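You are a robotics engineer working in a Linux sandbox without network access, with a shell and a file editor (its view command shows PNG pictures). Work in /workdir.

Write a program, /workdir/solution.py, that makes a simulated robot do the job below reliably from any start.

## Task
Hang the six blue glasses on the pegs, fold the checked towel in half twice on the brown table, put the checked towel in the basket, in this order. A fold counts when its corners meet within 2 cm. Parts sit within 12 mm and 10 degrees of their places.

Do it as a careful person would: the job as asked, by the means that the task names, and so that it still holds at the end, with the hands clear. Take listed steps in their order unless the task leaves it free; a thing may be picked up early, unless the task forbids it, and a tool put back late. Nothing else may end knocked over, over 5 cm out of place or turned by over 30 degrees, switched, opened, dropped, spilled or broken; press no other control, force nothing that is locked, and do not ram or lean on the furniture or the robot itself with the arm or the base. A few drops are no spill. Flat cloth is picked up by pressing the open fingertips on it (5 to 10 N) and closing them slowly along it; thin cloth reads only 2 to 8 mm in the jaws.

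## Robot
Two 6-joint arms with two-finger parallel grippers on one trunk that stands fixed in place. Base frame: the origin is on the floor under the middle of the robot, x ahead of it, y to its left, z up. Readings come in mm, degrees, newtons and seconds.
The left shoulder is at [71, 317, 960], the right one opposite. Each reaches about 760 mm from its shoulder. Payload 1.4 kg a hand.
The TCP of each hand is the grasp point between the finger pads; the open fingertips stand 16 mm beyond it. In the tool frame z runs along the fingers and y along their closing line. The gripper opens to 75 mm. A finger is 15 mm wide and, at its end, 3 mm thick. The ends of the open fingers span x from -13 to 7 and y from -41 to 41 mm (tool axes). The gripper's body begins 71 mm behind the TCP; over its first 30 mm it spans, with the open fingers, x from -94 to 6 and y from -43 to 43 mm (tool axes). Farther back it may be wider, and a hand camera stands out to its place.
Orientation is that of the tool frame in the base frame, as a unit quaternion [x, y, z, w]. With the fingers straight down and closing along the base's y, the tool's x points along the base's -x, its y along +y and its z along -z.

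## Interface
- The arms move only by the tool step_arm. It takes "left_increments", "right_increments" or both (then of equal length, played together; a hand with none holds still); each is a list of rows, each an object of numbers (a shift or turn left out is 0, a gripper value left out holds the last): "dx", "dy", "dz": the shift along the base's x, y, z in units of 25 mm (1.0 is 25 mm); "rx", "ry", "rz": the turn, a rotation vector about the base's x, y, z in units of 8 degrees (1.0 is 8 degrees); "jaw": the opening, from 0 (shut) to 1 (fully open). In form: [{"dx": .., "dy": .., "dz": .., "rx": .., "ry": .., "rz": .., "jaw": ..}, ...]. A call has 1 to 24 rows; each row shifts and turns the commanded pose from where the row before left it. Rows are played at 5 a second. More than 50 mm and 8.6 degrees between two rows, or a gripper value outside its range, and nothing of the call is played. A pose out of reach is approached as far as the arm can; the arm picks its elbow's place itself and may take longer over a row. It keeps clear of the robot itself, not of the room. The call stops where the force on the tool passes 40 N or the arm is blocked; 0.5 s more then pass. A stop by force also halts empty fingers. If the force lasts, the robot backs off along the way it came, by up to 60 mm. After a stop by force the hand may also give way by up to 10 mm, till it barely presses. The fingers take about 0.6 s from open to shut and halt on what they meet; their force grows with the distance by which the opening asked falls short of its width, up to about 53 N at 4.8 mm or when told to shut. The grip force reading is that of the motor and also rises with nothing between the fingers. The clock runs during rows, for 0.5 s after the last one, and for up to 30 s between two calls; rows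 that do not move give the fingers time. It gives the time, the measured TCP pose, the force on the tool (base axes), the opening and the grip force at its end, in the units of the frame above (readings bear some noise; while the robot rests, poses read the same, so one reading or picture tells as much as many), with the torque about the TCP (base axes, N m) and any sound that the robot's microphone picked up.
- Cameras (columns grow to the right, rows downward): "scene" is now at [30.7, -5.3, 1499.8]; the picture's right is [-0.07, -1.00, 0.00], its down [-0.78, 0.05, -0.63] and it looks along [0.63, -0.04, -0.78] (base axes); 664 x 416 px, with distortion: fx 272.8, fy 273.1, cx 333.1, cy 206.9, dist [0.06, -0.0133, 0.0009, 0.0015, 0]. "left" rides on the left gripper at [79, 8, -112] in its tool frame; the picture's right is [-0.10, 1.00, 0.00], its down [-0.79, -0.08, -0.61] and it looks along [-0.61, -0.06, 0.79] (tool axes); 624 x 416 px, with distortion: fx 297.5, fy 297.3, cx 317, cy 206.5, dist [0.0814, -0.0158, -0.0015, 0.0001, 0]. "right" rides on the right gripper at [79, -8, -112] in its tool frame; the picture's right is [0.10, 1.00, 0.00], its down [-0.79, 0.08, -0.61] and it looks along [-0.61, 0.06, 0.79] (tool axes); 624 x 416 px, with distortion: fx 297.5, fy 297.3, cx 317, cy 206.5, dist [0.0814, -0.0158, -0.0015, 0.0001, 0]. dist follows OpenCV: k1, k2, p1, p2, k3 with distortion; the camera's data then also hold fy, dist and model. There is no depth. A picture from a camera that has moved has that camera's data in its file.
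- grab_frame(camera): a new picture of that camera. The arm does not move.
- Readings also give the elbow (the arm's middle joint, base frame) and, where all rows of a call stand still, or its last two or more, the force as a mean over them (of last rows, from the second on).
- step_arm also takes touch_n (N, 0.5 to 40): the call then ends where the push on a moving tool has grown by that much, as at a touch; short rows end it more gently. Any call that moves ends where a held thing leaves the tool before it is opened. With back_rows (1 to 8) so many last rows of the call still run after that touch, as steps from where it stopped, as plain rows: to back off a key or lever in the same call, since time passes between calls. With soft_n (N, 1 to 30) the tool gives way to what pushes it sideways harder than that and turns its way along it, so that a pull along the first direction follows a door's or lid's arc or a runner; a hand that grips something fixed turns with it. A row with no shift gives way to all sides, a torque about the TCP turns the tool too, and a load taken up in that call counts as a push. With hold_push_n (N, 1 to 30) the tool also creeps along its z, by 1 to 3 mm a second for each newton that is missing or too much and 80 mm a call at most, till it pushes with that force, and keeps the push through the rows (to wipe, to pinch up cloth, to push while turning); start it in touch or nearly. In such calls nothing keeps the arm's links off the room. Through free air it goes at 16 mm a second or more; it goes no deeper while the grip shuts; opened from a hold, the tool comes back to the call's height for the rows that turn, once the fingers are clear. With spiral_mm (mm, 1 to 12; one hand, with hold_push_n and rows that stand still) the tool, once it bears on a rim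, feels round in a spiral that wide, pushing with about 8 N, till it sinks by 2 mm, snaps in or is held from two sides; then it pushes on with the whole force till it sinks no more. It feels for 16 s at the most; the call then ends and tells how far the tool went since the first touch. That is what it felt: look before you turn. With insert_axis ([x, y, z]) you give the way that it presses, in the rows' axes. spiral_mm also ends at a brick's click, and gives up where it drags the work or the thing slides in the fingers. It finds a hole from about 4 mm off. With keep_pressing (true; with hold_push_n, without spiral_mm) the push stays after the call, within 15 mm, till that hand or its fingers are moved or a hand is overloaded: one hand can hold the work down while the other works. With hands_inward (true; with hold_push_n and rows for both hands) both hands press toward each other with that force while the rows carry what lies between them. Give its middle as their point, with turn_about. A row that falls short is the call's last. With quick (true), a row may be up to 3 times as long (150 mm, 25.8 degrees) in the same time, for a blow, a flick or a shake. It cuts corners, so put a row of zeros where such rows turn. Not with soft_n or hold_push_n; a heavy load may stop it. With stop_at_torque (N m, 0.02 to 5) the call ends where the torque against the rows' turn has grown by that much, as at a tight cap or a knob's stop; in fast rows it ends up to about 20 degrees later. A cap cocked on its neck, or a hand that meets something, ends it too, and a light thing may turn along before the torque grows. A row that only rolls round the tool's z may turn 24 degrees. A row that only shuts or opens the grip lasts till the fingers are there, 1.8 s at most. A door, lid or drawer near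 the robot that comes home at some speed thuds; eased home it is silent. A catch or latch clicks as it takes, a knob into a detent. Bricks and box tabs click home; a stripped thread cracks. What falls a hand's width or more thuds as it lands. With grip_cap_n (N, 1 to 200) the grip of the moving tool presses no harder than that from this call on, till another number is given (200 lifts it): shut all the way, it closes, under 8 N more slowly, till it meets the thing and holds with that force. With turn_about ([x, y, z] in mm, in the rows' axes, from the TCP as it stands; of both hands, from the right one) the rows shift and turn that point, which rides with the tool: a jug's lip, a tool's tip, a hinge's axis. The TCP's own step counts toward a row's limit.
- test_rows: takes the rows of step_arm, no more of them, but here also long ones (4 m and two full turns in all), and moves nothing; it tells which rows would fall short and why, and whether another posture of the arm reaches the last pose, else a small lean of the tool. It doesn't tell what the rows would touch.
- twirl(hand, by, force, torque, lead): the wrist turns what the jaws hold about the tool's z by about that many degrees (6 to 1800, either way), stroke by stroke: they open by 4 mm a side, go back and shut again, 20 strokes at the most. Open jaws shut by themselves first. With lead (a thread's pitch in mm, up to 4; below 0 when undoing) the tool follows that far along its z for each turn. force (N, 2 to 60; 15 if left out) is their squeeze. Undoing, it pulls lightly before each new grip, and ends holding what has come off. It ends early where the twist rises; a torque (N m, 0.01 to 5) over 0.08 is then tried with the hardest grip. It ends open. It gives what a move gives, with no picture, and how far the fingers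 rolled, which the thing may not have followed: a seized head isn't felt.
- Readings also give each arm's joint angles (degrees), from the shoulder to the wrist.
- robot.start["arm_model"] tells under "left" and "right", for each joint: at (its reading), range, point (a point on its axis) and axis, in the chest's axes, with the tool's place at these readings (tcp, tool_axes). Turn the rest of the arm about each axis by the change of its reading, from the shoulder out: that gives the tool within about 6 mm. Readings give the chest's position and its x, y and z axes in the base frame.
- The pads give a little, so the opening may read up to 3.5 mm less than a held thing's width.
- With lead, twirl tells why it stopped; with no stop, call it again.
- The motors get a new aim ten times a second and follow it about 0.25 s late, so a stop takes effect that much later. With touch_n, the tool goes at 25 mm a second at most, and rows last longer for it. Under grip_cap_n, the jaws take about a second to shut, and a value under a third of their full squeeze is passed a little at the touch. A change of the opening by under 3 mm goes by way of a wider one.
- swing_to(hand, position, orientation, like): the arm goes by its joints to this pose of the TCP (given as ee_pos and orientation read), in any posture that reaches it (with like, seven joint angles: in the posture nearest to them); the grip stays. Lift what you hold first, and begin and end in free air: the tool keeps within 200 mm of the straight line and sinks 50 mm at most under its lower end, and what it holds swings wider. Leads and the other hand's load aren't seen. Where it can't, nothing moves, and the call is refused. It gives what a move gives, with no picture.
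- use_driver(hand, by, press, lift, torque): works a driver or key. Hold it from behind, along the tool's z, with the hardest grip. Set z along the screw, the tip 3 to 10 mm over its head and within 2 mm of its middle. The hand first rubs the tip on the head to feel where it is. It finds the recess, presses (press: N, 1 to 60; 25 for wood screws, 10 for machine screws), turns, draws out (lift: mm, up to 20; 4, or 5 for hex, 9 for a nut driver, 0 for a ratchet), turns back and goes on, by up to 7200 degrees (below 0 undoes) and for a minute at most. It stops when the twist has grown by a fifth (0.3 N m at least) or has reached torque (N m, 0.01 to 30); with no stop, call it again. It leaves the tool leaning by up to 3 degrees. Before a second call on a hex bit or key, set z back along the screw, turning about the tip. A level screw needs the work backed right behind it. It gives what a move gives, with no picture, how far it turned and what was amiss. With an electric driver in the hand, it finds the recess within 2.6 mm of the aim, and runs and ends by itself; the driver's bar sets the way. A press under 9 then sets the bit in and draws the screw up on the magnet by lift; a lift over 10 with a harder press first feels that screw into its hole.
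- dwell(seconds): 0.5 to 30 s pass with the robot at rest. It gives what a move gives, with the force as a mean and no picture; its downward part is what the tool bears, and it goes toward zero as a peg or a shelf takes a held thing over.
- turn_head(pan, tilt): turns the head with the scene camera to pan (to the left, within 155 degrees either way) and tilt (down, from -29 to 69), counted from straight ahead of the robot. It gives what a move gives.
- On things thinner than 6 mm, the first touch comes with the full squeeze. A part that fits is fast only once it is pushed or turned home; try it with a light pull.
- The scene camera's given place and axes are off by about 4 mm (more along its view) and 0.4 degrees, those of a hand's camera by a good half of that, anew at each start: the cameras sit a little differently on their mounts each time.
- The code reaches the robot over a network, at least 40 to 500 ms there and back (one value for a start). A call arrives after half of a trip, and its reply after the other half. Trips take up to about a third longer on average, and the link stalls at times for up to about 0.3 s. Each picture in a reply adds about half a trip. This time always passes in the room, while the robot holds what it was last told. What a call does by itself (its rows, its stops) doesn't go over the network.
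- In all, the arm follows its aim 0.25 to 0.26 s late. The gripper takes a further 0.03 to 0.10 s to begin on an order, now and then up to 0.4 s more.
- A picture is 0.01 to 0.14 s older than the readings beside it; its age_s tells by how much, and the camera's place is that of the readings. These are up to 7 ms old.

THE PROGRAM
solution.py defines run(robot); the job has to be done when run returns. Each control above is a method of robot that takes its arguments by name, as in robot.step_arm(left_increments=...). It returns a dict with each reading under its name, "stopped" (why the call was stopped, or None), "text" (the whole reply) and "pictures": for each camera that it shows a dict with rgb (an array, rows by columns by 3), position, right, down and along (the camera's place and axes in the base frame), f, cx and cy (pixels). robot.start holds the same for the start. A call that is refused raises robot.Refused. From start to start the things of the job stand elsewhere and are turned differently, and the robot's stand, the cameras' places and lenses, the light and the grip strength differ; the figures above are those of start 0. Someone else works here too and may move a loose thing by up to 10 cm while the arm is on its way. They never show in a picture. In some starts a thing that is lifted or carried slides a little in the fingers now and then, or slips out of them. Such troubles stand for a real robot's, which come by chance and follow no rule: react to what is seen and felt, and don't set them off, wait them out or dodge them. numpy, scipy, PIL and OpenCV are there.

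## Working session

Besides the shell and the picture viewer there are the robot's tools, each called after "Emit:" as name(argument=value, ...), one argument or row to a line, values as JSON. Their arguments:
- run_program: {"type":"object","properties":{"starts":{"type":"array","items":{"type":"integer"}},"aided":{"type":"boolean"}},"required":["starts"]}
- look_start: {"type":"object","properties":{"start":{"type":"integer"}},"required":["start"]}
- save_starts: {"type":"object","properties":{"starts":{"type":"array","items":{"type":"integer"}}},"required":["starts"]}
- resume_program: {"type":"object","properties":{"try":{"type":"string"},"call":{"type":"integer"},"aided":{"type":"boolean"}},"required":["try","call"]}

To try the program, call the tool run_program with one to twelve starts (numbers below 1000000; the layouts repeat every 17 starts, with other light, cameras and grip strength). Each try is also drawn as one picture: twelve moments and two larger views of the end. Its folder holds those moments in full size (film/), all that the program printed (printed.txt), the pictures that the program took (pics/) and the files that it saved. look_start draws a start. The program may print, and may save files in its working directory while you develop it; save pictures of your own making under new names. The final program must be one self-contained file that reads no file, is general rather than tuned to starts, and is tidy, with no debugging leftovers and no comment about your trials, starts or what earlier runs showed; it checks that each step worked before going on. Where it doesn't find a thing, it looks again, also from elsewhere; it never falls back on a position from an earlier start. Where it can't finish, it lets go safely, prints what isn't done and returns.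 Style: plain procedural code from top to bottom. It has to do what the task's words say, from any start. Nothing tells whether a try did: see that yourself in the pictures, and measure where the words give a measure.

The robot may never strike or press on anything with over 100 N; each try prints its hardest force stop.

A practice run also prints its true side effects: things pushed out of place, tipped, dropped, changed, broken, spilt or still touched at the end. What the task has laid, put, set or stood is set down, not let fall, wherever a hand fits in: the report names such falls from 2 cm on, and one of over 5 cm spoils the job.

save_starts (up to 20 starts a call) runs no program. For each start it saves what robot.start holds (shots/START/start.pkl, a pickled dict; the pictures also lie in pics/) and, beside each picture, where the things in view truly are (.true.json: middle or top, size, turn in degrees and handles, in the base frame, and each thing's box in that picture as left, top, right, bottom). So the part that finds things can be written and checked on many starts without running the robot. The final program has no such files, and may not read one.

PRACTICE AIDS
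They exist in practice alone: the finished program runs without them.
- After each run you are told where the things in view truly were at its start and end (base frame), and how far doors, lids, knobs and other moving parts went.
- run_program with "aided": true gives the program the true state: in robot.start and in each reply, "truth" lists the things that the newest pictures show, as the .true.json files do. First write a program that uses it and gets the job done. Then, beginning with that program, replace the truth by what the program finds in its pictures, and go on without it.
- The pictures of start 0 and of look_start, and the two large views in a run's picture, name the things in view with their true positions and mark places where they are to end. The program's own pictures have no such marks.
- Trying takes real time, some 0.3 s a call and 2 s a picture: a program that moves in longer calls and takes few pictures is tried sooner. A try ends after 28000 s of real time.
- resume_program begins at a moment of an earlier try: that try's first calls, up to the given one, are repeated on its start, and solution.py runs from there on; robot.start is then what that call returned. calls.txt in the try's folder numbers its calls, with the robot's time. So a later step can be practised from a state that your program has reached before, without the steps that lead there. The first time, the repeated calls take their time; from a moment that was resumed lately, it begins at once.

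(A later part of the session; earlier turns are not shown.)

```bash
cd /workdir/dev; cat parts/p5*.py
```

```text
# ---------------------------------------------------------------- taking hold of the towel

PRESS, RUB = 7.0, 4.5                           # newtons on the fingertips while they pinch, and while they slide cloth
THICK = (0, 7, 15)                              # of the towel, folded so many times
OPENING = 44.0                                  # of the fingers before a pinch
FINGER_MIDDLE = np.array([-6.0, 0.0, 0.0])      # middle of the fingers' ends, from the fingertips


def scene_map(view):
    return towel_map(view, on_site(150, -70), 450, 1.5, THICK[bot.folds])


def see_towel():
    """The towel in a new picture of the scene camera, with the hands out of the way."""
    park()
    view = look("scene")
    choose_site(view)
    score(f"state{bot.folds}")  #DBG
    return scene_map(view)


def in_box(points, place, size, slack=0.0):
    """Whether all points lie within the box that stands at (x, y, turn)."""
    inside = (points - place[:2]) @ np.c_[toward(place[2]), toward(place[2] + 90)]
    return bool((np.abs(inside) < np.add(size[:2], slack)).all())


def finger_room(pose, opening):
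    """The gap between a hand and the hung glasses, the rims of basket and tray, and the table."""
    posts = [(*foot[:2], 28, PLATE + 95) for foot in pegs(bot.stands[-1])]
    posts += [(x, y, 3, z) for place, size in ((bot.basket, BASKET), (bot.tray, TRAY))
              for x, y, z in rim(place, size, TABLE + size[2])]
    return hand_gap(pose, opening, posts)


def finger_pose(point, z, R):
    return at(point, z) - R @ FINGER_MIDDLE * (1, 1, 0), R


def carried(hand, point, height, R):
    return leaned(hand, *finger_pose(point, TABLE + height, R))


def backed(pose):
    return pose[0] - 90 * pose[1][:, 2], pose[1]


def can_pinch(hand, point, R, opening):
    pose = finger_pose(point, TABLE, R)
    return (not in_box(point, bot.tray, TRAY) and reaches(hand, pose) and reaches(hand, backed(pose))
            and finger_room(pose, opening) > 0)


def pinch_ways(hand, point, closing, opening=OPENING, askew=90):
    """Ways to pinch at point, as (cost, axes); the jaws should close along the given line."""
    ways = []
    for angle in range(0, 360, 15):
        azimuth = heading(closing) - 90 + angle
        yaw = wrap(azimuth - bearing(hand, point))
        if abs(yaw) > 112 or abs(wrap(angle, 180)) > askew:
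            continue
        for tilts in ((0, 5, 10, 15, -8, -15), (22, 30), (38, 45, 50)):
            tilt = next((tilt for tilt in tilts if can_pinch(hand, point, tool(azimuth, tilt), opening)), None)
            if tilt is not None:
                cost = (wrap(angle, 180) / 50) ** 2 + (tilt / 45) ** 2 + (yaw / 130) ** 2
                ways.append((cost, tool(azimuth, tilt)))
    return sorted(ways, key=lambda way: way[0])


def clear_poses(points, ways):
    """Poses of the hands at their points that keep the arms clear of each other, cheapest first."""
    for chosen in sorted(itertools.product(*ways.values()), key=lambda chosen: sum(way[0] for way in chosen))[:150]:
        poses = {hand: finger_pose(points[hand], TABLE, R) for hand, (_, R) in zip(ways, chosen)}
        if clearance(poses) > 24 and clearance({hand: backed(pose) for hand, pose in poses.items()}) > 20:
            yield poses


def poses_at(points, closings, opening, askew):
    """The best poses of the hands at their points, with the jaws closing about along the given lines."""
    for limit in (0, 15, askew):
        ways = {hand: pinch_ways(hand, point, closings[hand], opening, limit) for hand, point in points.items()}
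        for poses in clear_poses(points, ways):
            return poses
    dbg("NOROOM", points, {hand: len(way) for hand, way in ways.items()}, bot.tray, bot.basket)  #DBG
    raise Miss("there is no room for the hands")


def move_through(*stages, **options):
    travel({hand: [stage[hand] for stage in stages] for hand in stages[0]}, **options)


def lifted(poses, by):
    return {hand: raised(pose, by) for hand, pose in poses.items()}


def aims(hands):
    return {hand: bot.arm[hand].aim for hand in hands}


def azimuth_of(hand, pose):
    """How far a hand is turned about the vertical, counted the way round that its wrist can go."""
    ahead = bearing(hand, pose[0])
    return ahead + wrap(heading(pose[1][:, 1]) - 90 - ahead)


def come_over(poses, opening, rest=0):
    routes = {}
    for hand, pose in poses.items():
        (p, R), now = backed(pose), bot.arm[hand].aim
        turned = turn([0, 0, (azimuth_of(hand, now) - azimuth_of(hand, (p, R))) / 3]) @ R
        routes[hand] = [leaned(hand, at(p, 890) if now[0][2] > 935 else (now[0] + 2 * p) / 3, turned), (p, R)]
    travel(routes, step=44, jaws={hand: opening for hand in poses}, rest=rest)


def slide(shifts, press, opening=None, rows=8):
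    """Shift the hands along the table; the fingers may open or close meanwhile."""
    shares = np.r_[np.arange(1, rows + 1) / rows, 1]
    paths = {hand: [(p + at(shifts[hand], 0) * share, R @ turn([0, 0, 0.1 * (row % 2)])) for row, share in enumerate(shares)]
             for hand, (p, R) in aims(shifts).items()}
    jaws = {hand: np.clip(width(hand) + (opening - width(hand)) * shares, 0, FULL_JAW)
            for hand in shifts if opening is not None}
    follow(paths, push={hand: -UP * press for hand in shifts}, jaws=jaws)


def drag(shifts, press):
    """Slide the fingertips by these shifts. Friction holds the soft arms back, so their aim leads for the while."""
    lags = {hand: lag(hand)[:2] for hand in shifts}
    goals = {hand: where(hand)[0][:2] + shift for hand, shift in shifts.items()}
    for lead in (8, 0, 0):
        to_go = {hand: goal - where(hand)[0][:2] for hand, goal in goals.items()}
        to_go = {hand: way + unit(way) * lead for hand, way in to_go.items() if way @ unit(shifts[hand]) > 2.5}
        if to_go:
            slide(to_go, press, rows=2 + int(max(map(np.linalg.norm, to_go.values())) / 6))
    dbg("DRAG", shifts, "left", {hand: goal - where(hand)[0][:2] for hand, goal in goals.items()}, "lead", {hand: lags[hand] - lag(hand)[:2] for hand in goals})  #DBG
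    slide({hand: 0.8 * (lag(hand)[:2] - lags[hand]) for hand in shifts}, press, rows=2)


def bear_down(poses, press):
    move_through(lifted(poses, 45), lifted(poses, 16), step=20, rest=2)
    settle(poses, within=3.5, tries=1)
    if any(lag(hand)[2] > 9 for hand in poses):
        raise Miss("the fingers met something above the table")
    move_through(poses, step=6)
    follow({hand: [pose] * 3 for hand, pose in poses.items()}, push={hand: -UP * press for hand in poses})


def rub(points, *strokes):
    """Put the shut fingertips down on the cloth, and slide them by one stroke after the other."""
    poses = poses_at(points, strokes[0], 0, 90)
    come_over(poses, 0)
    bear_down(poses, RUB)
    for shifts in strokes:
        drag(shifts, RUB)
    move_through(lifted(aims(poses), 36), step=18)


def pinch(poses, shifts=None, press=PRESS):
    """Press the open fingertips on the cloth, close them slowly and lift it a little."""
    bear_down(poses, press)
    slide(shifts or {hand: np.zeros(2) for hand in poses}, press, opening=0)
    follow({hand: [raised(pose, by) for by in (0, 0, 3, 8, 16, 24, 24)] for hand, pose in aims(poses).items()})
    dbg("PINCH", {hand: width(hand) for hand in poses})  #DBG
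    check_hold(poses)


def holds(hand):
    return 0.5 < width(hand) < 25


def check_hold(hands):
    if not all(map(holds, hands)):
        raise Miss("the towel is not in the fingers")


def withdraw(hands):
    """Take the open fingers up off the cloth."""
    move_through(lifted(aims(hands), 36), {hand: leaned(hand, *raised(pose, 90)) for hand, pose in aims(hands).items()},
                 step=18)


def let_go(hands, opening=OPENING):
    set_jaws({hand: opening for hand in hands}, rows=4)
    withdraw(hands)


def abreast(out, height, span, axes):
    """Poses of the hands side by side, span apart, over the site; no nearer than the arms can fold.

    A narrow span keeps toward the robot's middle, where both hands can reach."""
    room = np.clip((LONG - 60 - span) * 0.8, 0, 55)
    left = np.clip(-bot.site.hem[1], -room, room)
    for more in (0, 20, 40, 60, 80):
        poses = {hand: carried(hand, on_site(out + more, left + SIDES[hand] * span / 2), height, R) for hand, R in axes.items()}
        if out + more > 40 or (clearance(poses) > 14 and all(reaches(hand, pose) for hand, pose in poses.items())):
            break
    return poses


def make_room():
    """Where the towel would not fit between tray and basket, ease the empty tray aside by a finger's width or two."""
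    view = look("scene")
    bot.edge = find_edge(view)
    choose_site(view)
    by, aside = min(50 - sum(bot.site.gaps), 28), toward(wrap(bot.tray[2], 180) + 90)
    start = bot.tray[:2] - aside * (TRAY[1] + 28)
    ways = pinch_ways("left", start, toward(bot.tray[2]), 70, 0)
    if by > 12 and ways:
        pose = finger_pose(start, TABLE + 3, ways[0][1])
        dbg("PUSH TRAY", by, heading(pose[1][:, 1]) - 90)  #DBG
        come_over({"left": pose}, 70)
        go("left", raised(pose, 20), step=20, rest=1)
        go("left", pose, step=6, rest=1)
        drag({"left": aside * (by + 18)}, 0)
        go("left", pose, raised(pose, 40), step=15)


# ---------------------------------------------------------------- spreading the towel

RUN_UP = 75.0                   # how far a towel is dragged while it is laid out, which rolls out tucked hems
HANG, HANG_OUT = 385.0, 50.0    # how high and how far out on the site the towel hangs freely
HEM_DEPTH = 17.0                # how far inside a hem the fingers pinch


def place_near(towel, point, across, aside):
    """Where to pinch near a point of the outline; the fingers close across the edge, or along a narrow tip."""
    place = SimpleNamespace(depth=7, on_hem=True, edge=point, inward=across, pointed=True)
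    for tip in tips(towel):
        if dist(tip.at, point) < 14 and abs(tip.angle - 90) < 20 and tip.blunt < 10:
            inward, hem = sorted(tip.edges, key=lambda edge: -edge @ across)
            if inward @ across > 0.8 and hem @ aside < 0:
                place.at, place.inward = tip.at + (31 + bot.set_back) * inward + HEM_DEPTH * hem, inward
                return place
    near = towel.mask & (np.linalg.norm(towel.grid - point, axis=2) < 55)
    inward = unit(towel.grid[near].mean(0) - point)
    angle = 360 * near.sum() * towel.cell ** 2 / (np.pi * 55 ** 2)
    place.at, place.pointed = point + inward * np.interp(angle, (90, 150), (35, 27)) + across * bot.set_back, angle < 105
    place.inward = across if angle > 70 and inward @ across > 0.5 else inward
    return place


def edge_pairs(towel):
    """The ends of the towel's straightest edges. The edge that trailed when it was laid is a hem, and comes first."""
    frame, line = frame_of(towel), outline(towel)[0]
    lengthwise = abs(frame.along @ bot.site.out) > 0.85 and frame.long > 315 and frame.filled > 0.83
    angles = np.arange(-180, 180, 3)
    depths = toward(bot.site.yaw + angles).T @ line.T
    merits = np.exp((depths.min(1)[:, None] - depths) / 25).sum(1)
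    merits *= np.maximum(1 - ((np.abs(angles) - 90 * lengthwise) / 100) ** 2, 0.1)
    best = np.flatnonzero(merits == ndi.maximum_filter1d(merits, 17, mode="wrap"))
    for angle in angles[best[np.argsort(-merits[best])]]:
        across, along = toward(bot.site.yaw + angle), toward(bot.site.yaw + angle + 90)
        a, b = (line[(line @ (side * along - across)).argmax()] for side in (1, -1))
        if dist(a, b) > 185:
            yield [place_near(towel, a, across, along), place_near(towel, b, across, -along)]


def outer_places(towel):
    """The tips and the outermost places of the outline."""
    line = outline(towel)[0]
    found = [(tip.at, tip.inward, tip.angle < 100) for tip in tips(towel)]
    for angle in heading(frame_of(towel).along) + np.array([0, 180, 45, 135, 225, 315, 90, 270]):
        point = line[(line @ toward(angle)).argmax()]
        if all(dist(point, other[0]) > 25 for other in found):
            found.append((point, -toward(angle), False))
    return [SimpleNamespace(at=point + inward * (38 if pointed else 18), inward=inward, on_hem=False, edge=point,
                            pointed=pointed, depth=4 if pointed else -2) for point, inward, pointed in found]


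def outer_pairs(towel):
    pairs = [pair for pair in itertools.combinations(outer_places(towel), 2) if dist(pair[0].at, pair[1].at) > 120]
    return sorted(pairs, key=lambda pair: -dist(pair[0].edge, pair[1].edge))[:5]


def pinch_shifts(places, poses):
    """How the hands shift while they pinch a hem, so that the part of it between them stays put."""
    shifts = {}
    for hand, place in places.items():
        closing, toward_other = unit(poses[hand][1][:2, 1]), unit(sum(p[:2] - poses[hand][0][:2] for p, _ in poses.values()))
        shifts[hand] = closing * (closing @ toward_other) * OPENING / 2 * place.on_hem
    return shifts


def feasible(poses):
    return clearance(poses) > 18 and all(reaches(hand, pose) and finger_room(pose, 0) > 6 for hand, pose in poses.items())


def can_lay(span, axes):
    return all(feasible(abreast(*place, span, axes)) for place in ((-RUN_UP, SHORT), (150, 100), (SHORT - 30, 25)))


def plan_lift(places, poses):
    """Stages that take both hands from the table to hang side by side, and the axes they carry with; or None."""
    shifts = pinch_shifts(places, poses)
    poses = {hand: (p + at(shifts.get(hand, (0, 0)), 0), R) for hand, (p, R) in poses.items()}
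    if clearance(poses) < 20:
        return None
    a, b = (poses[hand][0] for hand in HANDS)
    span = max(dist(a, b) - 8, 0 if all(place.on_hem for place in places.values()) else 185)
    swing, start = wrap(bot.site.yaw + 90 - heading(a - b)), (a + b) / 2
    twists = {hand: np.clip(azimuth_of(hand, pose) + swing - bot.site.yaw, -90, 90) for hand, pose in poses.items()}
    for kept, lean in itertools.product((1, 0.5, 0), (0, 14, 28)):
        axes = {hand: turn(at(bot.site.out, 0) * -SIDES[hand] * lean) @ tool(bot.site.yaw + twists[hand] * kept, 0)
                for hand in HANDS}
        if not can_lay(span, axes):
            continue
        end = sum(p for p, _ in abreast(HANG_OUT, HANG, span, axes).values()) / 2
        for rises in ((0.12, 0.35, 0.6, 0.8, 1), (0.07, 0.1, 0.2, 0.5, 1)):
            stages = []
            for share, rise in zip((0, 0.25, 0.5, 0.75, 1), rises):
                middle = start + (end - start) * (share, share, rise)
                half = at(toward(heading(a - b) + swing * share), 0) * span / 2
                stages.append({hand: leaned(hand, middle + SIDES[hand] * half, blend(poses[hand], (end, axes[hand]), share)[1])
                               for hand in HANDS})
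            if all(map(feasible, stages)):
                dbg("lift: span", span, "swing", swing, "twists", np.round(list(twists.values())), "kept", kept, "lean", lean)  #DBG
                return SimpleNamespace(places=places, stages=stages, axes=axes, span=span)
    return None


def choose_pair(towel, skip):
    """The hands' poses at two places to lift the towel by, and the way up; None if no pair will do."""
    pairs = (list(edge_pairs(towel))[:4] if frame_of(towel).area > 0.3 else []) + outer_pairs(towel)
    for pair in pairs[skip:]:
        pair = sorted(pair, key=lambda place: -place.at[1])
        for places in [pair, pair[::-1]] if pair[0].at[1] - pair[1].at[1] < 90 else [pair]:
            places = dict(zip(HANDS, places))
            ways = {hand: pinch_ways(hand, place.at, place.inward)[:18] for hand, place in places.items()}
            for poses in itertools.islice(clear_poses({hand: place.at for hand, place in places.items()}, ways), 4):
                plan = plan_lift(places, poses)
                if plan:
                    dbg("chosen", {hand: (place.at, place.pointed, place.on_hem) for hand, place in places.items()})  #DBG
                    return poses, plan
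    return None


def trailing_place(towel, hand):
    """Where to pinch the corner that trails behind a hand which has laid the towel out."""
    line = outline(towel)[0]
    if not len(line):
        raise Miss("the towel is not to be seen")
    point = line[(line @ (0.6 * SIDES[hand] * bot.site.left - bot.site.out)).argmax()]
    chord = unit(bot.arm[hand].aim[0][:2] - point)
    return place_near(towel, point, SIDES[hand] * np.array([chord[1], -chord[0]]), -chord)


def choose_next(hand, place):
    """While this hand holds on and the other takes the place: the poses of both and the way up, or None.

    The holding hand may turn, and go aside round that place, to make room."""
    (p, R), other, holds_on = bot.arm[hand].aim, OTHER[hand], []
    for aside, spin in itertools.product((0, 12, 24, 36), (0, 45, -45, 90, -90)):
        point = at(place.at, p[2] + aside) + turn([0, 0, SIDES[hand] * aside]) @ at(p[:2] - place.at, 0) * (1 - aside / 600)
        azimuth = azimuth_of(hand, (p, R)) + spin
        pose = leaned(hand, point, tool(azimuth, 0))
        if abs(azimuth - bearing(hand, point)) < 115 and reaches(hand, pose) and finger_room(pose, 0) > 8:
            holds_on.append((aside / 40 + abs(spin) / 250, pose, inverse(hand, pose)[0]))
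    takes = []
    for cost, axes in pinch_ways(other, place.at, place.inward)[:20]:
        pose = finger_pose(place.at, TABLE, axes)
        takes.append((cost, pose, [inverse(other, stage)[0] for stage in (pose, raised(pose, 45), backed(pose))]))
    clear = ({hand: held, other: taken} for (_, held, q), (_, taken, stages) in
             sorted(itertools.product(holds_on, takes), key=lambda two: two[0][0] + two[1][0])
             if all(arms_gap({hand: q, other: stage}) > 23 for stage in stages))
    for poses in itertools.islice(clear, 8):
        plan = plan_lift({other: place}, poses)
        if plan:
            dbg("held moves", poses[hand][0] - p)  #DBG
            return poses, plan
    return None


def change_hands(hands, trailing):
    """Keep hold with the first of these hands that allows it, and get ready to take the corner that trails behind it."""
    for hand in hands:
        chosen = choose_next(hand, trailing[hand])
        if chosen:
            let_go([OTHER[hand]])
            go(hand, chosen[0][hand], step=20, rest=2)
            chosen = choose_next(hand, trailing_place(scene_map(look("scene")), hand))
            if not chosen:
                raise Miss("the next corner is out of reach")
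            go(hand, chosen[0][hand], step=20)
            return chosen
    return None


def pinch_middle(towel, place, closing):
    """Where to put the fingers, near the chosen place, so that both bear on the cloth."""
    cloth = towel.mask | (towel.unknown & ((towel.grid - place.at) @ place.inward > 5))
    depth = (ndi.distance_transform_edt(cloth) - ndi.distance_transform_edt(~cloth)) * towel.cell
    middles = plan_grid(place.at, 40, 2.0).reshape(-1, 2)
    offsets = middles - place.at
    cost = np.linalg.norm(offsets, axis=1) + 0.6 * offsets @ place.inward
    for side, edge in itertools.product((-1, 1), (-5, 5)):
        fingers = middles + side * closing * (OPENING / 2 + 2) + edge * np.array([closing[1], -closing[0]])
        cost += 2 * np.maximum(place.depth - on_map(towel, depth, fingers), 0) + 2 * np.maximum(bot.edge + 14 - fingers[:, 0], 0)
    dbg("middle", place.at, middles[cost.argmin()] - place.at, "cost", cost.min())  #DBG
    if cost.min() > 90:
        raise Miss("the towel is not where it was")
    return middles[cost.argmin()]


def take_hold(places, poses):
    """Pinch the chosen places, after a look from close by."""
    come_over({hand: poses[hand] for hand in places}, OPENING, rest=2)
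    exact = {}
    for hand, place in places.items():
        p, R = poses[hand]
        towel = towel_map(look(hand), p[:2], 130, 1.0, THICK[bot.folds])
        exact[hand] = finger_pose(pinch_middle(towel, place, unit(R[:2, 1])), TABLE, R)
        dbg("TRY", hand, "askew", wrap(heading(R[:, 1]) - heading(place.inward), 180), "tilt", np.degrees(np.arccos(min(1, -R[2, 2]))))  #DBG
        if finger_room(exact[hand], OPENING) < -3:
            raise Miss("there is no room for the hand")
    pinch(exact, pinch_shifts(places, poses))
    bot.folds = bot.set_back = 0


def stretch(span, axes):
    """Part the hands till the towel between them is taut. Gives their span."""
    first, taut = span, False
    while span < 400 and not taut:
        span += 28
        move_through(abreast(HANG_OUT, HANG, span, axes), step=10, rest=2)
        check_hold(HANDS)
        gap = dist(*(pose[0] for pose in aims(HANDS).values())) - dist(where("left")[0], where("right")[0])
        dbg("stretch", span, gap)  #DBG
        taut = gap > 11
    spans = np.arange(min(span - gap - 6, LONG - 20), first, -15) if taut else []
    return next((span for span in spans if can_lay(span, axes)), first)


def hanging_length(span, axes):
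    """Let the end of the hanging towel down on the table, and see how much of it comes to lie there."""
    out, height = HANG_OUT + 175, 210
    move_through(abreast(out, height, span, axes), step=30, rest=2)
    line = outline(towel_map(look("scene"), on_site(150), 300, 2.0))[0]
    if not len(line):
        raise Miss("the towel is not to be seen")
    length = np.clip(height + out - ((line - bot.site.hem) @ bot.site.out).min(), 150, 400)
    dbg("LENGTH", length)  #DBG
    move_through(abreast(HANG_OUT, length + 40, span, axes), step=36)
    return length


def lay_out(length, span, axes):
    """Lay the hanging towel out away from the robot. What finds no room piles up at the far end."""
    far = min(length - 5, min(bot.edge + 410, 660) - bot.site.hem[0])
    move_through(abreast(-RUN_UP, length + 25, span, axes), step=30, rest=2)
    move_through(abreast(0.3 * length + 45, 0.7 * length, span, axes),
                 abreast(far - 25, max(60, 1.05 * length + 80 - 1.15 * far), span, axes),
                 abreast(far, 22, span, axes), step=22, rest=2)
    check_hold(HANDS)


def lay_out_by_one(hand):
    """Lay the towel out from side to side, toward the hand's own side."""
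    p, R = bot.arm[hand].aim
    go(hand, leaned(hand, at(p, max(p[2], 900)), R), *[
        leaned(hand, at(on_site(out, SIDES[hand] * left), TABLE + height), tool(bot.site.yaw, 0))
        for out, left, height in ((40, -40, 390), (70, -130, 350), (110, 20, 200), (120, 165, 24))], step=26, rest=1)
    let_go([hand])


def lift_by_one(towel):
    """Lift the towel by any place that a hand can get at, and lay it out."""
    for place in bot.dice.permutation(outer_places(towel)):
        for hand in HANDS if place.at[1] > 0 else HANDS[::-1]:
            for _, R in pinch_ways(hand, place.at, place.inward):
                take_hold({hand: place}, {hand: finger_pose(place.at, TABLE, R)})
                return lay_out_by_one(hand)
    raise Trouble("the towel is out of reach")


def spread(towel, skip):
    """Lift the towel and lay it out. Till it hangs by a long hem, one hand holds on and the other takes the next corner."""
    chosen = choose_pair(towel, skip)
    if not chosen:
        return lift_by_one(towel)
    pointed = {}
    for lifts in range(5):
        poses, plan = chosen
        take_hold(plan.places, poses)
        pointed.update({hand: place.pointed for hand, place in plan.places.items()})
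        move_through(*plan.stages, step=28, rest=2)
        span = stretch(plan.span, plan.axes)
        dbg_holds("HANGS", span)  #DBG
        by_corners = all(pointed.values()) and span > LONG - 50
        lay_out(SHORT - 22 if by_corners else hanging_length(span, plan.axes), span, plan.axes)
        towel = scene_map(look("scene"))
        trailing = {hand: trailing_place(towel, hand) for hand in HANDS}
        hem = dist(*(place.edge for place in trailing.values()))
        dbg("WALK", lifts, "span", span, "hem", hem, "held", pointed, {hand: (place.edge, place.pointed) for hand, place in trailing.items()})  #DBG
        if lifts == 4 or (span > LONG - 90 and -35 < hem - LONG < 20):
            break
        merits = {hand: 2 * pointed[hand] + trailing[hand].pointed + (hand in plan.places) / 2
                  - dist(trailing[hand].at, bot.arm[OTHER[hand]].points[0, :2]) / 1000 for hand in HANDS}
        dbg("NEXT", merits)  #DBG
        chosen = change_hands(sorted(HANDS, key=merits.get, reverse=True), trailing)
        if not chosen:
            break
    sweep = dbg_pick("final sweep", 0, 50)  #DBG
    set_jaws({hand: 30 for hand in HANDS}, rows=4)
    swept = {hand: leaned(hand, p + at(bot.site.out, 0) * sweep - UP * 10, R) for hand, (p, R) in aims(HANDS).items()}
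    if sweep and all(reaches(hand, pose) and finger_room(pose, 30) > 0 for hand, pose in swept.items()):
        move_through(lifted(aims(HANDS), -10), swept, step=8)
    withdraw(HANDS)


def recover():
    """After a miss: lay down what a hand still holds, and clear the table."""
    try:
        carrying = [hand for hand in HANDS if holds(hand) and where(hand)[0][2] > TABLE + 60]
        for hand in carrying[:1]:
            set_jaws({OTHER[hand]: OPENING})
            park([OTHER[hand]])
            bot.folds = bot.set_back = 0
            lay_out_by_one(hand)
    except Miss:
        pass
    try:
        set_jaws({hand: OPENING for hand in HANDS}, rows=5)
        withdraw([hand for hand in HANDS if where(hand)[0][2] < 860] or HANDS)
    except Miss:
        pass
    park()
```

```bash
cd /workdir/dev; cat parts/p6*.py parts/p7*.py parts/p9*.py parts/z_dbg.py
```

```text
# ---------------------------------------------------------------- folding the towel

EAR = 6.5                       # a corner that lacks more than this is tucked in
TOP_PLY, LEAD = 126.0, 18.0     # how far from the near hem the first fold is taken, and what the lower ply then leads by
HALF_WIDTH = 136.0              # of an evenly folded towel
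SCOOP_OUTSIDE = 9.0             # how far outside an edge the gathering finger comes down


def framed_ends(length, breadth, slack, least_area):
    """The ends of the towel, which has to lie square before the robot with about this size."""
    towel = see_towel()
    frame = frame_of(towel)
    dbg("frame", frame.long, frame.short, "area", frame.area, "filled", frame.filled, heading(frame.across))  #DBG
    if abs(frame.long - length) > slack or frame.short > breadth + slack or frame.area < least_area or frame.across[0] < 0.85:
        raise Miss("the towel does not lie as it should")
    return ends_of(towel)


def viewing_pose(hand, end):
    """The pose from which a hand's camera sees a corner from close by."""
    p = at(on_end(end, 38, 8), TABLE + 170)
    for _ in range(3):
        pose = leaned(hand, p, tool(heading(end.out), 0))
        camera, along = pose[0] + pose[1] @ CAMERA, pose[1][:, 2]
        p = p + at(on_end(end, -42, 8), TABLE) - camera - along * (TABLE - camera[2]) / along[2]
    return pose


def look_at_ends(ends):
    """The ends of the towel as the hands' own cameras see them."""
    move_through({hand: viewing_pose(hand, end) for hand, end in ends.items()},
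                 step=44, rest=2, jaws={hand: FULL_JAW for hand in ends})
    ends = {hand: end_near(towel_map(look(hand), end.corner, 220, 1.0, THICK[bot.folds]), end) for hand, end in ends.items()}
    dbg("ENDS", {hand: round(end.ear, 1) for hand, end in ends.items()}, dbg_corners(ends))  #DBG
    return ends


def flatten_corners(ends):
    """Rub out near corners of the open towel that are tucked under. Gives its ends."""
    for tries in range(3):
        ends = look_at_ends(ends)
        length, tucked = dist(*(end.corner for end in ends.values())), [hand for hand in HANDS if ends[hand].ear > EAR]
        dbg("FLAT", tries, length, tucked)  #DBG
        if not -12 < length - LONG < 20 or any(end.ear > 30 for end in ends.values()):
            break
        if not tucked:
            return ends
        if tries < 2:
            ears = {hand: ends[hand].ear for hand in tucked}
            ways = {hand: unit(ends[hand].out + ends[hand].inward) for hand in tucked}
            depths = {hand: max(1.5 * ear, ear + 7) for hand, ear in ears.items()}
            rub({hand: ends[hand].corner + ways[hand] * depths[hand] for hand in tucked},
                {hand: ways[hand] * (2 * ear + 8) for hand, ear in ears.items()},
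                {hand: -ways[hand] * (2 * ear + 2 + depths[hand]) for hand, ear in ears.items()})
    raise Miss("the towel does not lie flat")


def fold_lengthwise(ends):
    """Lift the open towel near the middles of its ends, and lay it down doubled with the near half on top."""
    dbg_top()  #DBG
    bot.margins = {hand: end.margins for hand, end in ends.items()}
    points = {hand: on_end(end, TOP_PLY, HEM_DEPTH) for hand, end in ends.items()}
    poses = poses_at(points, {hand: end.out for hand, end in ends.items()}, OPENING, 30)
    come_over(poses, OPENING)
    pinch(poses)
    span, drop = max(dist(*points.values()), LONG - 2 * HEM_DEPTH) - 4, SHORT - TOP_PLY - OPENING / 2
    axes = {hand: turn([0, 0, bot.site.yaw - heading(end.out)]) @ poses[hand][1] for hand, end in ends.items()}

    def carry(*places, **options):
        move_through(*[abreast(out, height, span, axes) for out, height in places], **options)
        check_hold(HANDS)

    move_through(lifted(aims(HANDS), 50), abreast(SHORT / 2, drop + 40, span, axes), step=20, rest=1)
    carry((170, drop + 10), (130, 0.5 * drop), (10, 0.5 * drop), (-10, drop + 25), (-30, drop + 10), step=20, rest=2)
    carry((70, 0.58 * drop), (150, 32), (170, 12), step=14, rest=2)
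    let_go(HANDS, 30)
    bot.folds, bot.set_back = 1, LEAD


def top_corner(hand, end, expected):
    """Where on an end of the doubled towel the top ply's corner lies, as its stripes tell."""
    return expected + wrap(end.margins - bot.margins[hand] - expected, CHECK)


def ply_corners(hand, end):
    """The corner of the top ply, and that of the lower one, which stands out under it."""
    breadth = edge_level(end.line, HALF_WIDTH + LEAD / 2, 40, 110)
    top = top_corner(hand, end, np.array([max(2 * (breadth - HALF_WIDTH), 13), 4]))
    dbg("ply", hand, "breadth", breadth, "top", top)  #DBG
    if not 7 < top[0] < 48:
        raise Miss("the plies lie too far from where they should")
    low = np.array([0, edge_level(end.line[:, ::-1], 0, max(top[0] - 9, 3), max(top[0] - 4, 7))])
    dbg("low", low, "ear", np.linalg.norm(end.line - low, axis=1).min())  #DBG
    if np.linalg.norm(end.line - low, axis=1).min() > EAR:
        raise Miss("a corner of the lower ply is tucked in")
    return on_end(end, *top), on_end(end, *low)


def true_up(rough):
    """Slide the top ply of the doubled towel till its corners lie on the lower ones. Gives the ends."""
    ends = look_at_ends(rough)
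    tops, lows = ({hand: dbg_plies(hand, end)[ply] for hand, end in ends.items()} for ply in (0, 1))
    dbg("lengths", dist(*tops.values()), dist(*lows.values()))  #DBG
    if dist(*lows.values()) < LONG - 10:
        raise Miss("the lower ply has a pleat")
    for tries in range(3):
        rub({hand: tops[hand] + 20 * end.out + 22 * end.inward for hand, end in ends.items()},
            {hand: lows[hand] - tops[hand] for hand in HANDS})
        bot.set_back, ends = 0, look_at_ends(rough)
        for hand, end in ends.items():
            tops[hand] = on_end(end, *top_corner(hand, end, (lows[hand] - end.corner) @ np.c_[end.out, end.inward]))
        dbg_offsets(tops, lows, ends)  #DBG
        if max(dist(tops[hand], lows[hand]) for hand in HANDS) < 6 + 2 * tries:
            return ends
    raise Miss("the corners of the first fold do not meet")


def scoop(hand, end, inset, opening, roll):
    """Take all plies of an end: one finger pins them, the other gathers them up from outside.

    Gives the tool's axes, and how much of the end stands up between the fingers."""
    point = on_end(end, inset, opening / 2 - SCOOP_OUTSIDE)
    R = poses_at({hand: point}, {hand: end.inward}, opening, 30)[hand][1]
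    dbg("scoop", hand, "az", heading(R[:, 1]) - 90, "tilt", np.degrees(np.arccos(min(1, -R[2, 2]))), dbg_corners({hand: end}))  #DBG
    inward = unit(R[:2, 1]) * np.sign(R[:2, 1] @ end.inward)
    pose = finger_pose(point, TABLE, turn(np.cross(at(inward, 0), UP) * roll) @ R)
    come_over({hand: pose}, opening)
    pinch({hand: pose}, {hand: inward * (opening / 2 + 6)}, 9.0)
    dbg_sub("scooped", end); look(hand)  #DBG
    return R, opening - SCOOP_OUTSIDE


def lay_end_down(hand, point, outward, height, R):
    """Let go of an end that stands up between the fingers, and sweep it down flat."""
    opening, sweep = dbg_pick("lay", (22, 40), (60, 0), (60, 40))  #DBG
    go(hand, carried(hand, point, height + 14, R), step=12, rest=2)
    settle([hand], within=3, tries=1)
    go(hand, carried(hand, point, height, R), step=6, rest=1)
    check_hold([hand])
    frame = SimpleNamespace(corner=point, inward=-outward, out=np.array([outward[1], -outward[0]]) * np.sign(outward[1])); dbg_sub("down", frame); look(hand)  #DBG
    set_jaws({hand: 14}, rows=3)
    slide({hand: outward * opening / 2}, 0, opening, rows=5)
    dbg_sub("opened", frame); look(hand)  #DBG
    while sweep > 0 and finger_room(carried(hand, point + outward * (opening / 2 + sweep), height, R), opening) < 2:
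        sweep -= 8
    if sweep > 0:
        slide({hand: outward * sweep}, 0)
    dbg_sub("swept", frame)  #DBG
    withdraw([hand])
    dbg_sub("left", frame)  #DBG


def fold_across(ends):
    """Take the left end of the doubled towel, draw the towel clear of the basket, and lay that end on the right one."""
    inset, height = dbg_pick("inset", 35, 62), dbg_pick("release", 12, 20)  #DBG
    park(["right"])
    source, target = ends["left"], ends["right"]
    R, flap = scoop("left", source, inset, OPENING, dbg_pick("strip roll", 2, 4))
    start = on_end(source, inset, flap)
    gap = np.linalg.norm(rim(bot.basket, BASKET, 0)[:, :2] - on_end(target, inset, 0), axis=1).min()
    pull = np.clip(max(95 - gap, -130 - target.corner[1]), 15, 130)
    while pull > 15 and finger_room(carried("left", start - source.inward * pull, 50, R), 0) < 12:
        pull -= 10
    start = start - source.inward * pull
    dbg("pull", pull, "gap", gap)  #DBG
    go("left", carried("left", start, 45, R), step=10, rest=1)
    check_hold(["left"])
    target.corner = target.corner + target.inward * (pull + 5)
    target = look_at_ends({"right": target})["right"]
    park(["right"])
    R = turn([0, 0, heading(target.out) - heading(source.out)]) @ R
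    goal = on_end(target, inset, flap + 10)
    dbg_sub("pulled", target)  #DBG
    go("left", *[carried("left", start + (goal - start) * share, height, R)
                 for share, height in ((0.22, 75), (0.5, 125), (0.8, 85))], step=15)
    lay_end_down("left", goal, -target.inward, height, R)
    dbg_sub("FOLD2", target)  #DBG
    bot.folds = 2


# ---------------------------------------------------------------- putting the towel in the basket

FLOOR = 4.0                     # of the basket, above the table


def check_pad():
    """Look at the twice folded towel, also from close by. Gives its ends."""
    ends = framed_ends(LONG / 2 + 8, HALF_WIDTH + 12, 45, 0.2)
    end = ends["right"] = look_at_ends({"right": ends["right"]})["right"]
    dbg("PAD margins", wrap(end.margins - bot.margins["left"], CHECK), "ear", end.ear)  #DBG
    dbg_side_look(end)  #DBG
    if dbg_spread() > 32: raise Miss("true spread")  #DBG
    return ends


def put_in_basket(ends):
    """Take the folded towel by one end, draw it over the basket's rim and lay it down inside."""
    how = dbg_pick("basket", "open", "spine")  #DBG
    inset = 45 if how == "open" else HALF_WIDTH / 2
    end = ends["right"] if how == "open" else look_at_ends({"right": ends["left"]})["right"]
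    R, flap = scoop("right", end, inset, 52.0, dbg_pick("pad roll", 5, 7))
    start, tail = on_end(end, inset, flap), LONG / 2 - flap
    if how == "open":
        go("right", carried("right", start - end.inward * 25, 60, R), step=14, rest=1)
    else:
        go("right", carried("right", start + end.inward * 20, 85, R), carried("right", start + end.inward * 60, tail + 45, R), step=18, rest=1)
    dbg_sub("lifted", end)  #DBG
    check_hold(["right"])
    bot.basket = find_basket(look("scene"))
    way, out = toward(bot.basket[2] - 90), toward(bot.basket[2])
    R = turn([0, 0, heading(out) - heading(end.out)]) @ R
    wall = bot.basket[:2] - way * 126 + out * (inset - HALF_WIDTH / 2)
    route = ((-35, 85), (40, 85), (110, 55)) if how == "open" else ((-20, tail + 30), (50, 110), (110, 60))
    go("right", *[carried("right", wall + way * along, height, R) for along, height in route], step=16)
    dbg_sub("over", end); look("right")  #DBG
    lay_end_down("right", wall + way * (tail + 22), way, FLOOR + 18, R)


def check_basket():
    frame = frame_of(see_towel())
    dbg("BASKET frame", frame.long, frame.short, "area", frame.area, "filled", frame.filled, in_box(frame.corners, bot.basket, BASKET, 5))  #DBG
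    dbg_basket_look(frame)  #DBG
    if not in_box(frame.corners, bot.basket, BASKET, 5):
        raise Miss("the towel is not in the basket")


# ---------------------------------------------------------------- the job

ATTEMPTS = 14                   # at spreading, folding and stowing the towel


def fold_and_stow():
    """Spread the towel, fold it twice and lay it in the basket; where a check fails, begin with spreading again."""
    bot.folds, bot.set_back, bot.dice = 0, 0, np.random.default_rng(0)
    bot.dice = np.random.default_rng(int(abs(bot.arm["left"].errors.sum()) * 1e6))  #DBG
    make_room()
    failed_lifts = 0
    for _ in range(ATTEMPTS):
        if dbg_late(): raise Trouble("late")  #DBG
        try:
            failed_lifts += 1
            spread(see_towel(), skip=(failed_lifts - 1) // 2)
            failed_lifts = 0
            fold_lengthwise(flatten_corners(framed_ends(LONG + 5, SHORT + 15, 30, 0.8)))
            if dbg_late(1): raise Trouble("late")  #DBG
            fold_across(true_up(framed_ends(LONG + 5, HALF_WIDTH + 15, 40, 0.4)))
            put_in_basket(check_pad())
            check_basket()
            dbg("DONE", bot.now["clock"]); continue  #DBG
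            return
        except Miss as miss:
            dbg("MISS", miss)  #DBG
            recover()
        except Exception: dbg_crash(); recover()  #DBG
    raise Trouble("the towel does not lie neatly folded in the basket")


def run(robot):
    connect(robot)
    left_to_do = ["hanging the glasses", "folding the towel and putting it in the basket"]
    try:
        survey()
        hang_glasses()
        left_to_do.pop(0)
        park()
        dbg_mark("glasses")  #DBG
        fold_and_stow()
        park()
    except (Trouble, Miss, robot.Refused) as trouble:
        dbg("TROUBLE", repr(trouble))  #DBG
        print(f"Not done: {'; '.join(left_to_do)} ({trouble}).")

# ---- development only
import time, pickle
np.set_printoptions(precision=1, suppress=True, linewidth=200)
DBG=SimpleNamespace(log=[],t0=time.time(),calls=0,file=None,truth={},echo=False,pics=0)
def dbg(*a):
    s=' '.join(str(np.round(x,2) if isinstance(x,float) else x) for x in a)
    if DBG.echo: print(s)
    if DBG.file: DBG.file.write(s+'\n'); DBG.file.flush()
def dbg_call(targets):
    r=bot.now
    extra=[l[:150] for l in r['text'].split('\n') if 'reach' in l or 'sound' in l or 'heard' in l or 'thud' in l or 'clear' in l]
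    s=f"   [{DBG.calls}] t={r['clock']} real={time.time()-DBG.t0:.0f} {r['stopped'] or ''} {' '.join(extra)}"
    for h in targets:
        p,R=where(h); a=bot.arm[h]
        s+=f" {h[0]}:{p} off{p-a.aim[0]} rot{turn_between(a.aim[1],R)} held{a.sent+DROOP-joints(h)} F{r[h+'_contact_force']} w{r[h+'_width']}/{r[h+'_finger_force']}"
    dbg(s)
def truth(name): return DBG.truth.get(name)
def dbg_save(name,img): cv2.imwrite(f'dbg_{DBG.calls:03d}_{name}.png',img)
class Proxy:
    def __init__(s,r):
        s.r=r; s.start=r.start; s.Refused=r.Refused; s.keep('start',{},r.start)
    def keep(s,name,kw,r):
        gl=[t for t in r.get('truth') or [] if t['name']=='blue glass']
        for t in r.get('truth') or []: DBG.truth[t['name']]=t
        if gl: DBG.truth['glasses']=gl
        rec={k:v for k,v in r.items() if k not in('pictures','text')}
        rec['pictures']={c:dict(p,rgb=cv2.imencode('.png',p['rgb'])[1]) for c,p in (r.get('pictures') or {}).items()}
        cal={h:(a.errors.copy(),a.side.copy(),a.sent.copy(),a.goal.copy()) for h,a in bot.arm.items()} if hasattr(bot,'arm') else None
        DBG.log.append(dict(call=DBG.calls,name=name,kw=kw,r=rec,cal=cal,head=getattr(bot,'head_error',None)))
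    def __getattr__(s,name):
        def f(**kw):
            r=getattr(s.r,name)(**kw); DBG.calls+=1; s.keep(name,kw,r)
            if name=='grab_frame':
                t=[t for t in r.get('truth') or [] if t['name']=='checked towel']
                dbg(f"   [{DBG.calls}] look {kw['camera']}",*([np.array(t[0]['own_corners']).astype(int).tolist(),t[0]['lies_open'],t[0]['top_z']] if t else []))
            return r
        return f
def dbg_mark(name,**extra):
    keep={k:v for k,v in vars(bot).items() if k not in('robot','views','first_scene')}
    pickle.dump((DBG.calls,keep,DBG.truth,extra),open(f'mark_{name}.pkl','wb')); dbg('MARK',name,'call',DBG.calls)
def dbg_resume(robot,run,name):
    DBG.calls,keep,DBG.truth,extra=pickle.load(open(f'/workdir/runs/{run}/mark_{name}.pkl','rb'))
    vars(bot).update(keep); bot.robot=robot; return extra
def dbg_restore(robot,run,call):
    dbg_resume(robot,run,'glasses'); DBG.calls=call
    e=[e for e in pickle.load(open(f'/workdir/runs/{run}/log.pkl','rb')) if e['call']<=call]
    bot.now=[x['r'] for x in e if 'clock' in x['r']][-1]
    for h,a in bot.arm.items():
        a.errors,a.side,a.sent,a.goal=e[-1]['cal'][h]; a.aim=forward(h,a.goal)[:2]; a.push=np.zeros(3)
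_run=run
def run(robot):
    DBG.file=open('log.txt','w'); DBG.t0=time.time()
    try: _run(Proxy(robot))
    except Exception as e:
        import traceback; dbg('CRASH',traceback.format_exc()); print('CRASH',repr(e)[:100])
    finally:
        dbg('END real',time.time()-DBG.t0); pickle.dump(DBG.log,open('log.pkl','wb'))
DBG.force={}
def dbg_pick(name,*options):
    x=DBG.force.get(name,options[bot.dice.integers(len(options))]); dbg('VARIANT',name,x); return x
def true_corners():
    t=truth('checked towel'); return np.array(t['own_corners']) if t else None
def dbg_corners(ends):
    c=true_corners()
    if c is None: return ''
    out={}
    for h,e in ends.items():
        d=(c[:,:2]-e.corner)@np.c_[e.out,e.inward]; out[h]=[np.round(x).astype(int).tolist() for x in d if np.linalg.norm(x)<60]
    return out
def dbg_top():
    c=true_corners()
    if c is not None: bot.top_ply=list(np.argsort(c[:,0])[:2])
def true_plies():
    c=true_corners()
    if c is None or not hasattr(bot,'top_ply'): return None
    return [dict(zip(HANDS,sorted(x[:,:2],key=lambda p:-p[1]))) for x in (c[bot.top_ply],np.delete(c,bot.top_ply,0))]
def dbg_plies(hand,end):
    key=(DBG.calls,hand)
    if key not in DBG.memo:
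        t=true_plies(); A=np.c_[end.out,end.inward]
        if t: dbg('true ply',hand,'top',(t[0][hand]-end.corner)@A,'low',(t[1][hand]-end.corner)@A,'lengths',dist(*t[0].values()),dist(*t[1].values()))
        try: DBG.memo[key]=ply_corners(hand,end)
        except Miss as m:
            if not(DBG.cheat and t and dist(t[0][hand],t[1][hand])<35 and min(dist(*x.values()) for x in t)>366): raise
            dbg('CHEAT',m); DBG.memo[key]=t[0][hand],t[1][hand]
    return DBG.memo[key]
def dbg_offsets(tops,lows,ends):
    t=true_plies(); A={h:np.c_[e.out,e.inward] for h,e in ends.items()}
    dbg('OFFSETS',{h:(tops[h]-lows[h])@A[h] for h in HANDS},*(['true',{h:(t[0][h]-t[1][h])@A[h] for h in HANDS},'low moved',{h:(t[1][h]-lows[h])@A[h] for h in HANDS}] if t else []))
DBG.cheat=True; DBG.limit=2700; DBG.memo={}
def dbg_late(more=0): return time.time()-DBG.t0>DBG.limit+250*more
def dbg_follow(paths,goals,gaps):
    for h,path in paths.items():
        short=max(dist(forward(h,q)[0],p[0]) for q,p in zip(goals[h][1:],path))
        if short>5: dbg('SHORT',h,path[-1][0],short)
    if min(gaps)<10: dbg('NEAR',min(gaps),gaps[0],gaps[-1])
def dbg_spread():
    c=true_corners()
    return 0 if c is None else max(dist(a[:2],b[:2]) for a,b in itertools.combinations(c,2))
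def dbg_sub(label,end):
    c=true_corners()
    if c is None: return
    order=getattr(bot,'top_ply',[0,1]); order=list(order)+[i for i in range(4) if i not in order]
    dbg('SUB',label,np.c_[(c[order,:2]-end.corner)@np.c_[end.out,end.inward],c[order,2]-750].round().astype(int).tolist(),'spread',round(dbg_spread()),'top',truth('checked towel')['top_z'])
def dbg_holds(label,span):
    c=true_corners()
    if c is not None: dbg(label,'span',span,{h:(int(np.linalg.norm(c-where(h)[0],axis=1).argmin()),round(np.linalg.norm(c-where(h)[0],axis=1).min())) for h in HANDS})
def dbg_side_look(end):
    h='right'
    if dist(end.corner,bot.basket[:2])>170:
        go(h,leaned(h,at(on_end(end,35,8),TABLE+75),tool(heading(end.out),0)),step=30,rest=2); look(h)
def dbg_basket_look(frame):
    for side in (1,-1):
        end=SimpleNamespace(corner=frame.middle+side*frame.along*frame.long/2-frame.across*frame.short/2,out=frame.across,inward=-side*frame.along)
        c=true_corners()
        if c is not None and dist(c[:,:2].mean(0),end.corner)<70:
            move_through({'right':viewing_pose('right',end)},step=44,rest=2,jaws={'right':FULL_JAW}); look('right')
def score(label):
    c=true_corners()
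    if c is None: return dbg('SCORE',label,'t',bot.now['clock'])
    t=truth('checked towel'); pairs=list(itertools.combinations(c,2))
    dbg('SCORE',label,'t',bot.now['clock'],'xy',round(max(dist(a[:2],b[:2]) for a,b in pairs)),'xyz',round(max(dist(a,b) for a,b in pairs)),'rel',(c-[*c[:,:2].mean(0).round(),750]).astype(int).tolist(),'open',t['lies_open'],'top',t['top_z'])
def dbg_crash():
    import traceback; dbg('CRASH',traceback.format_exc())
```

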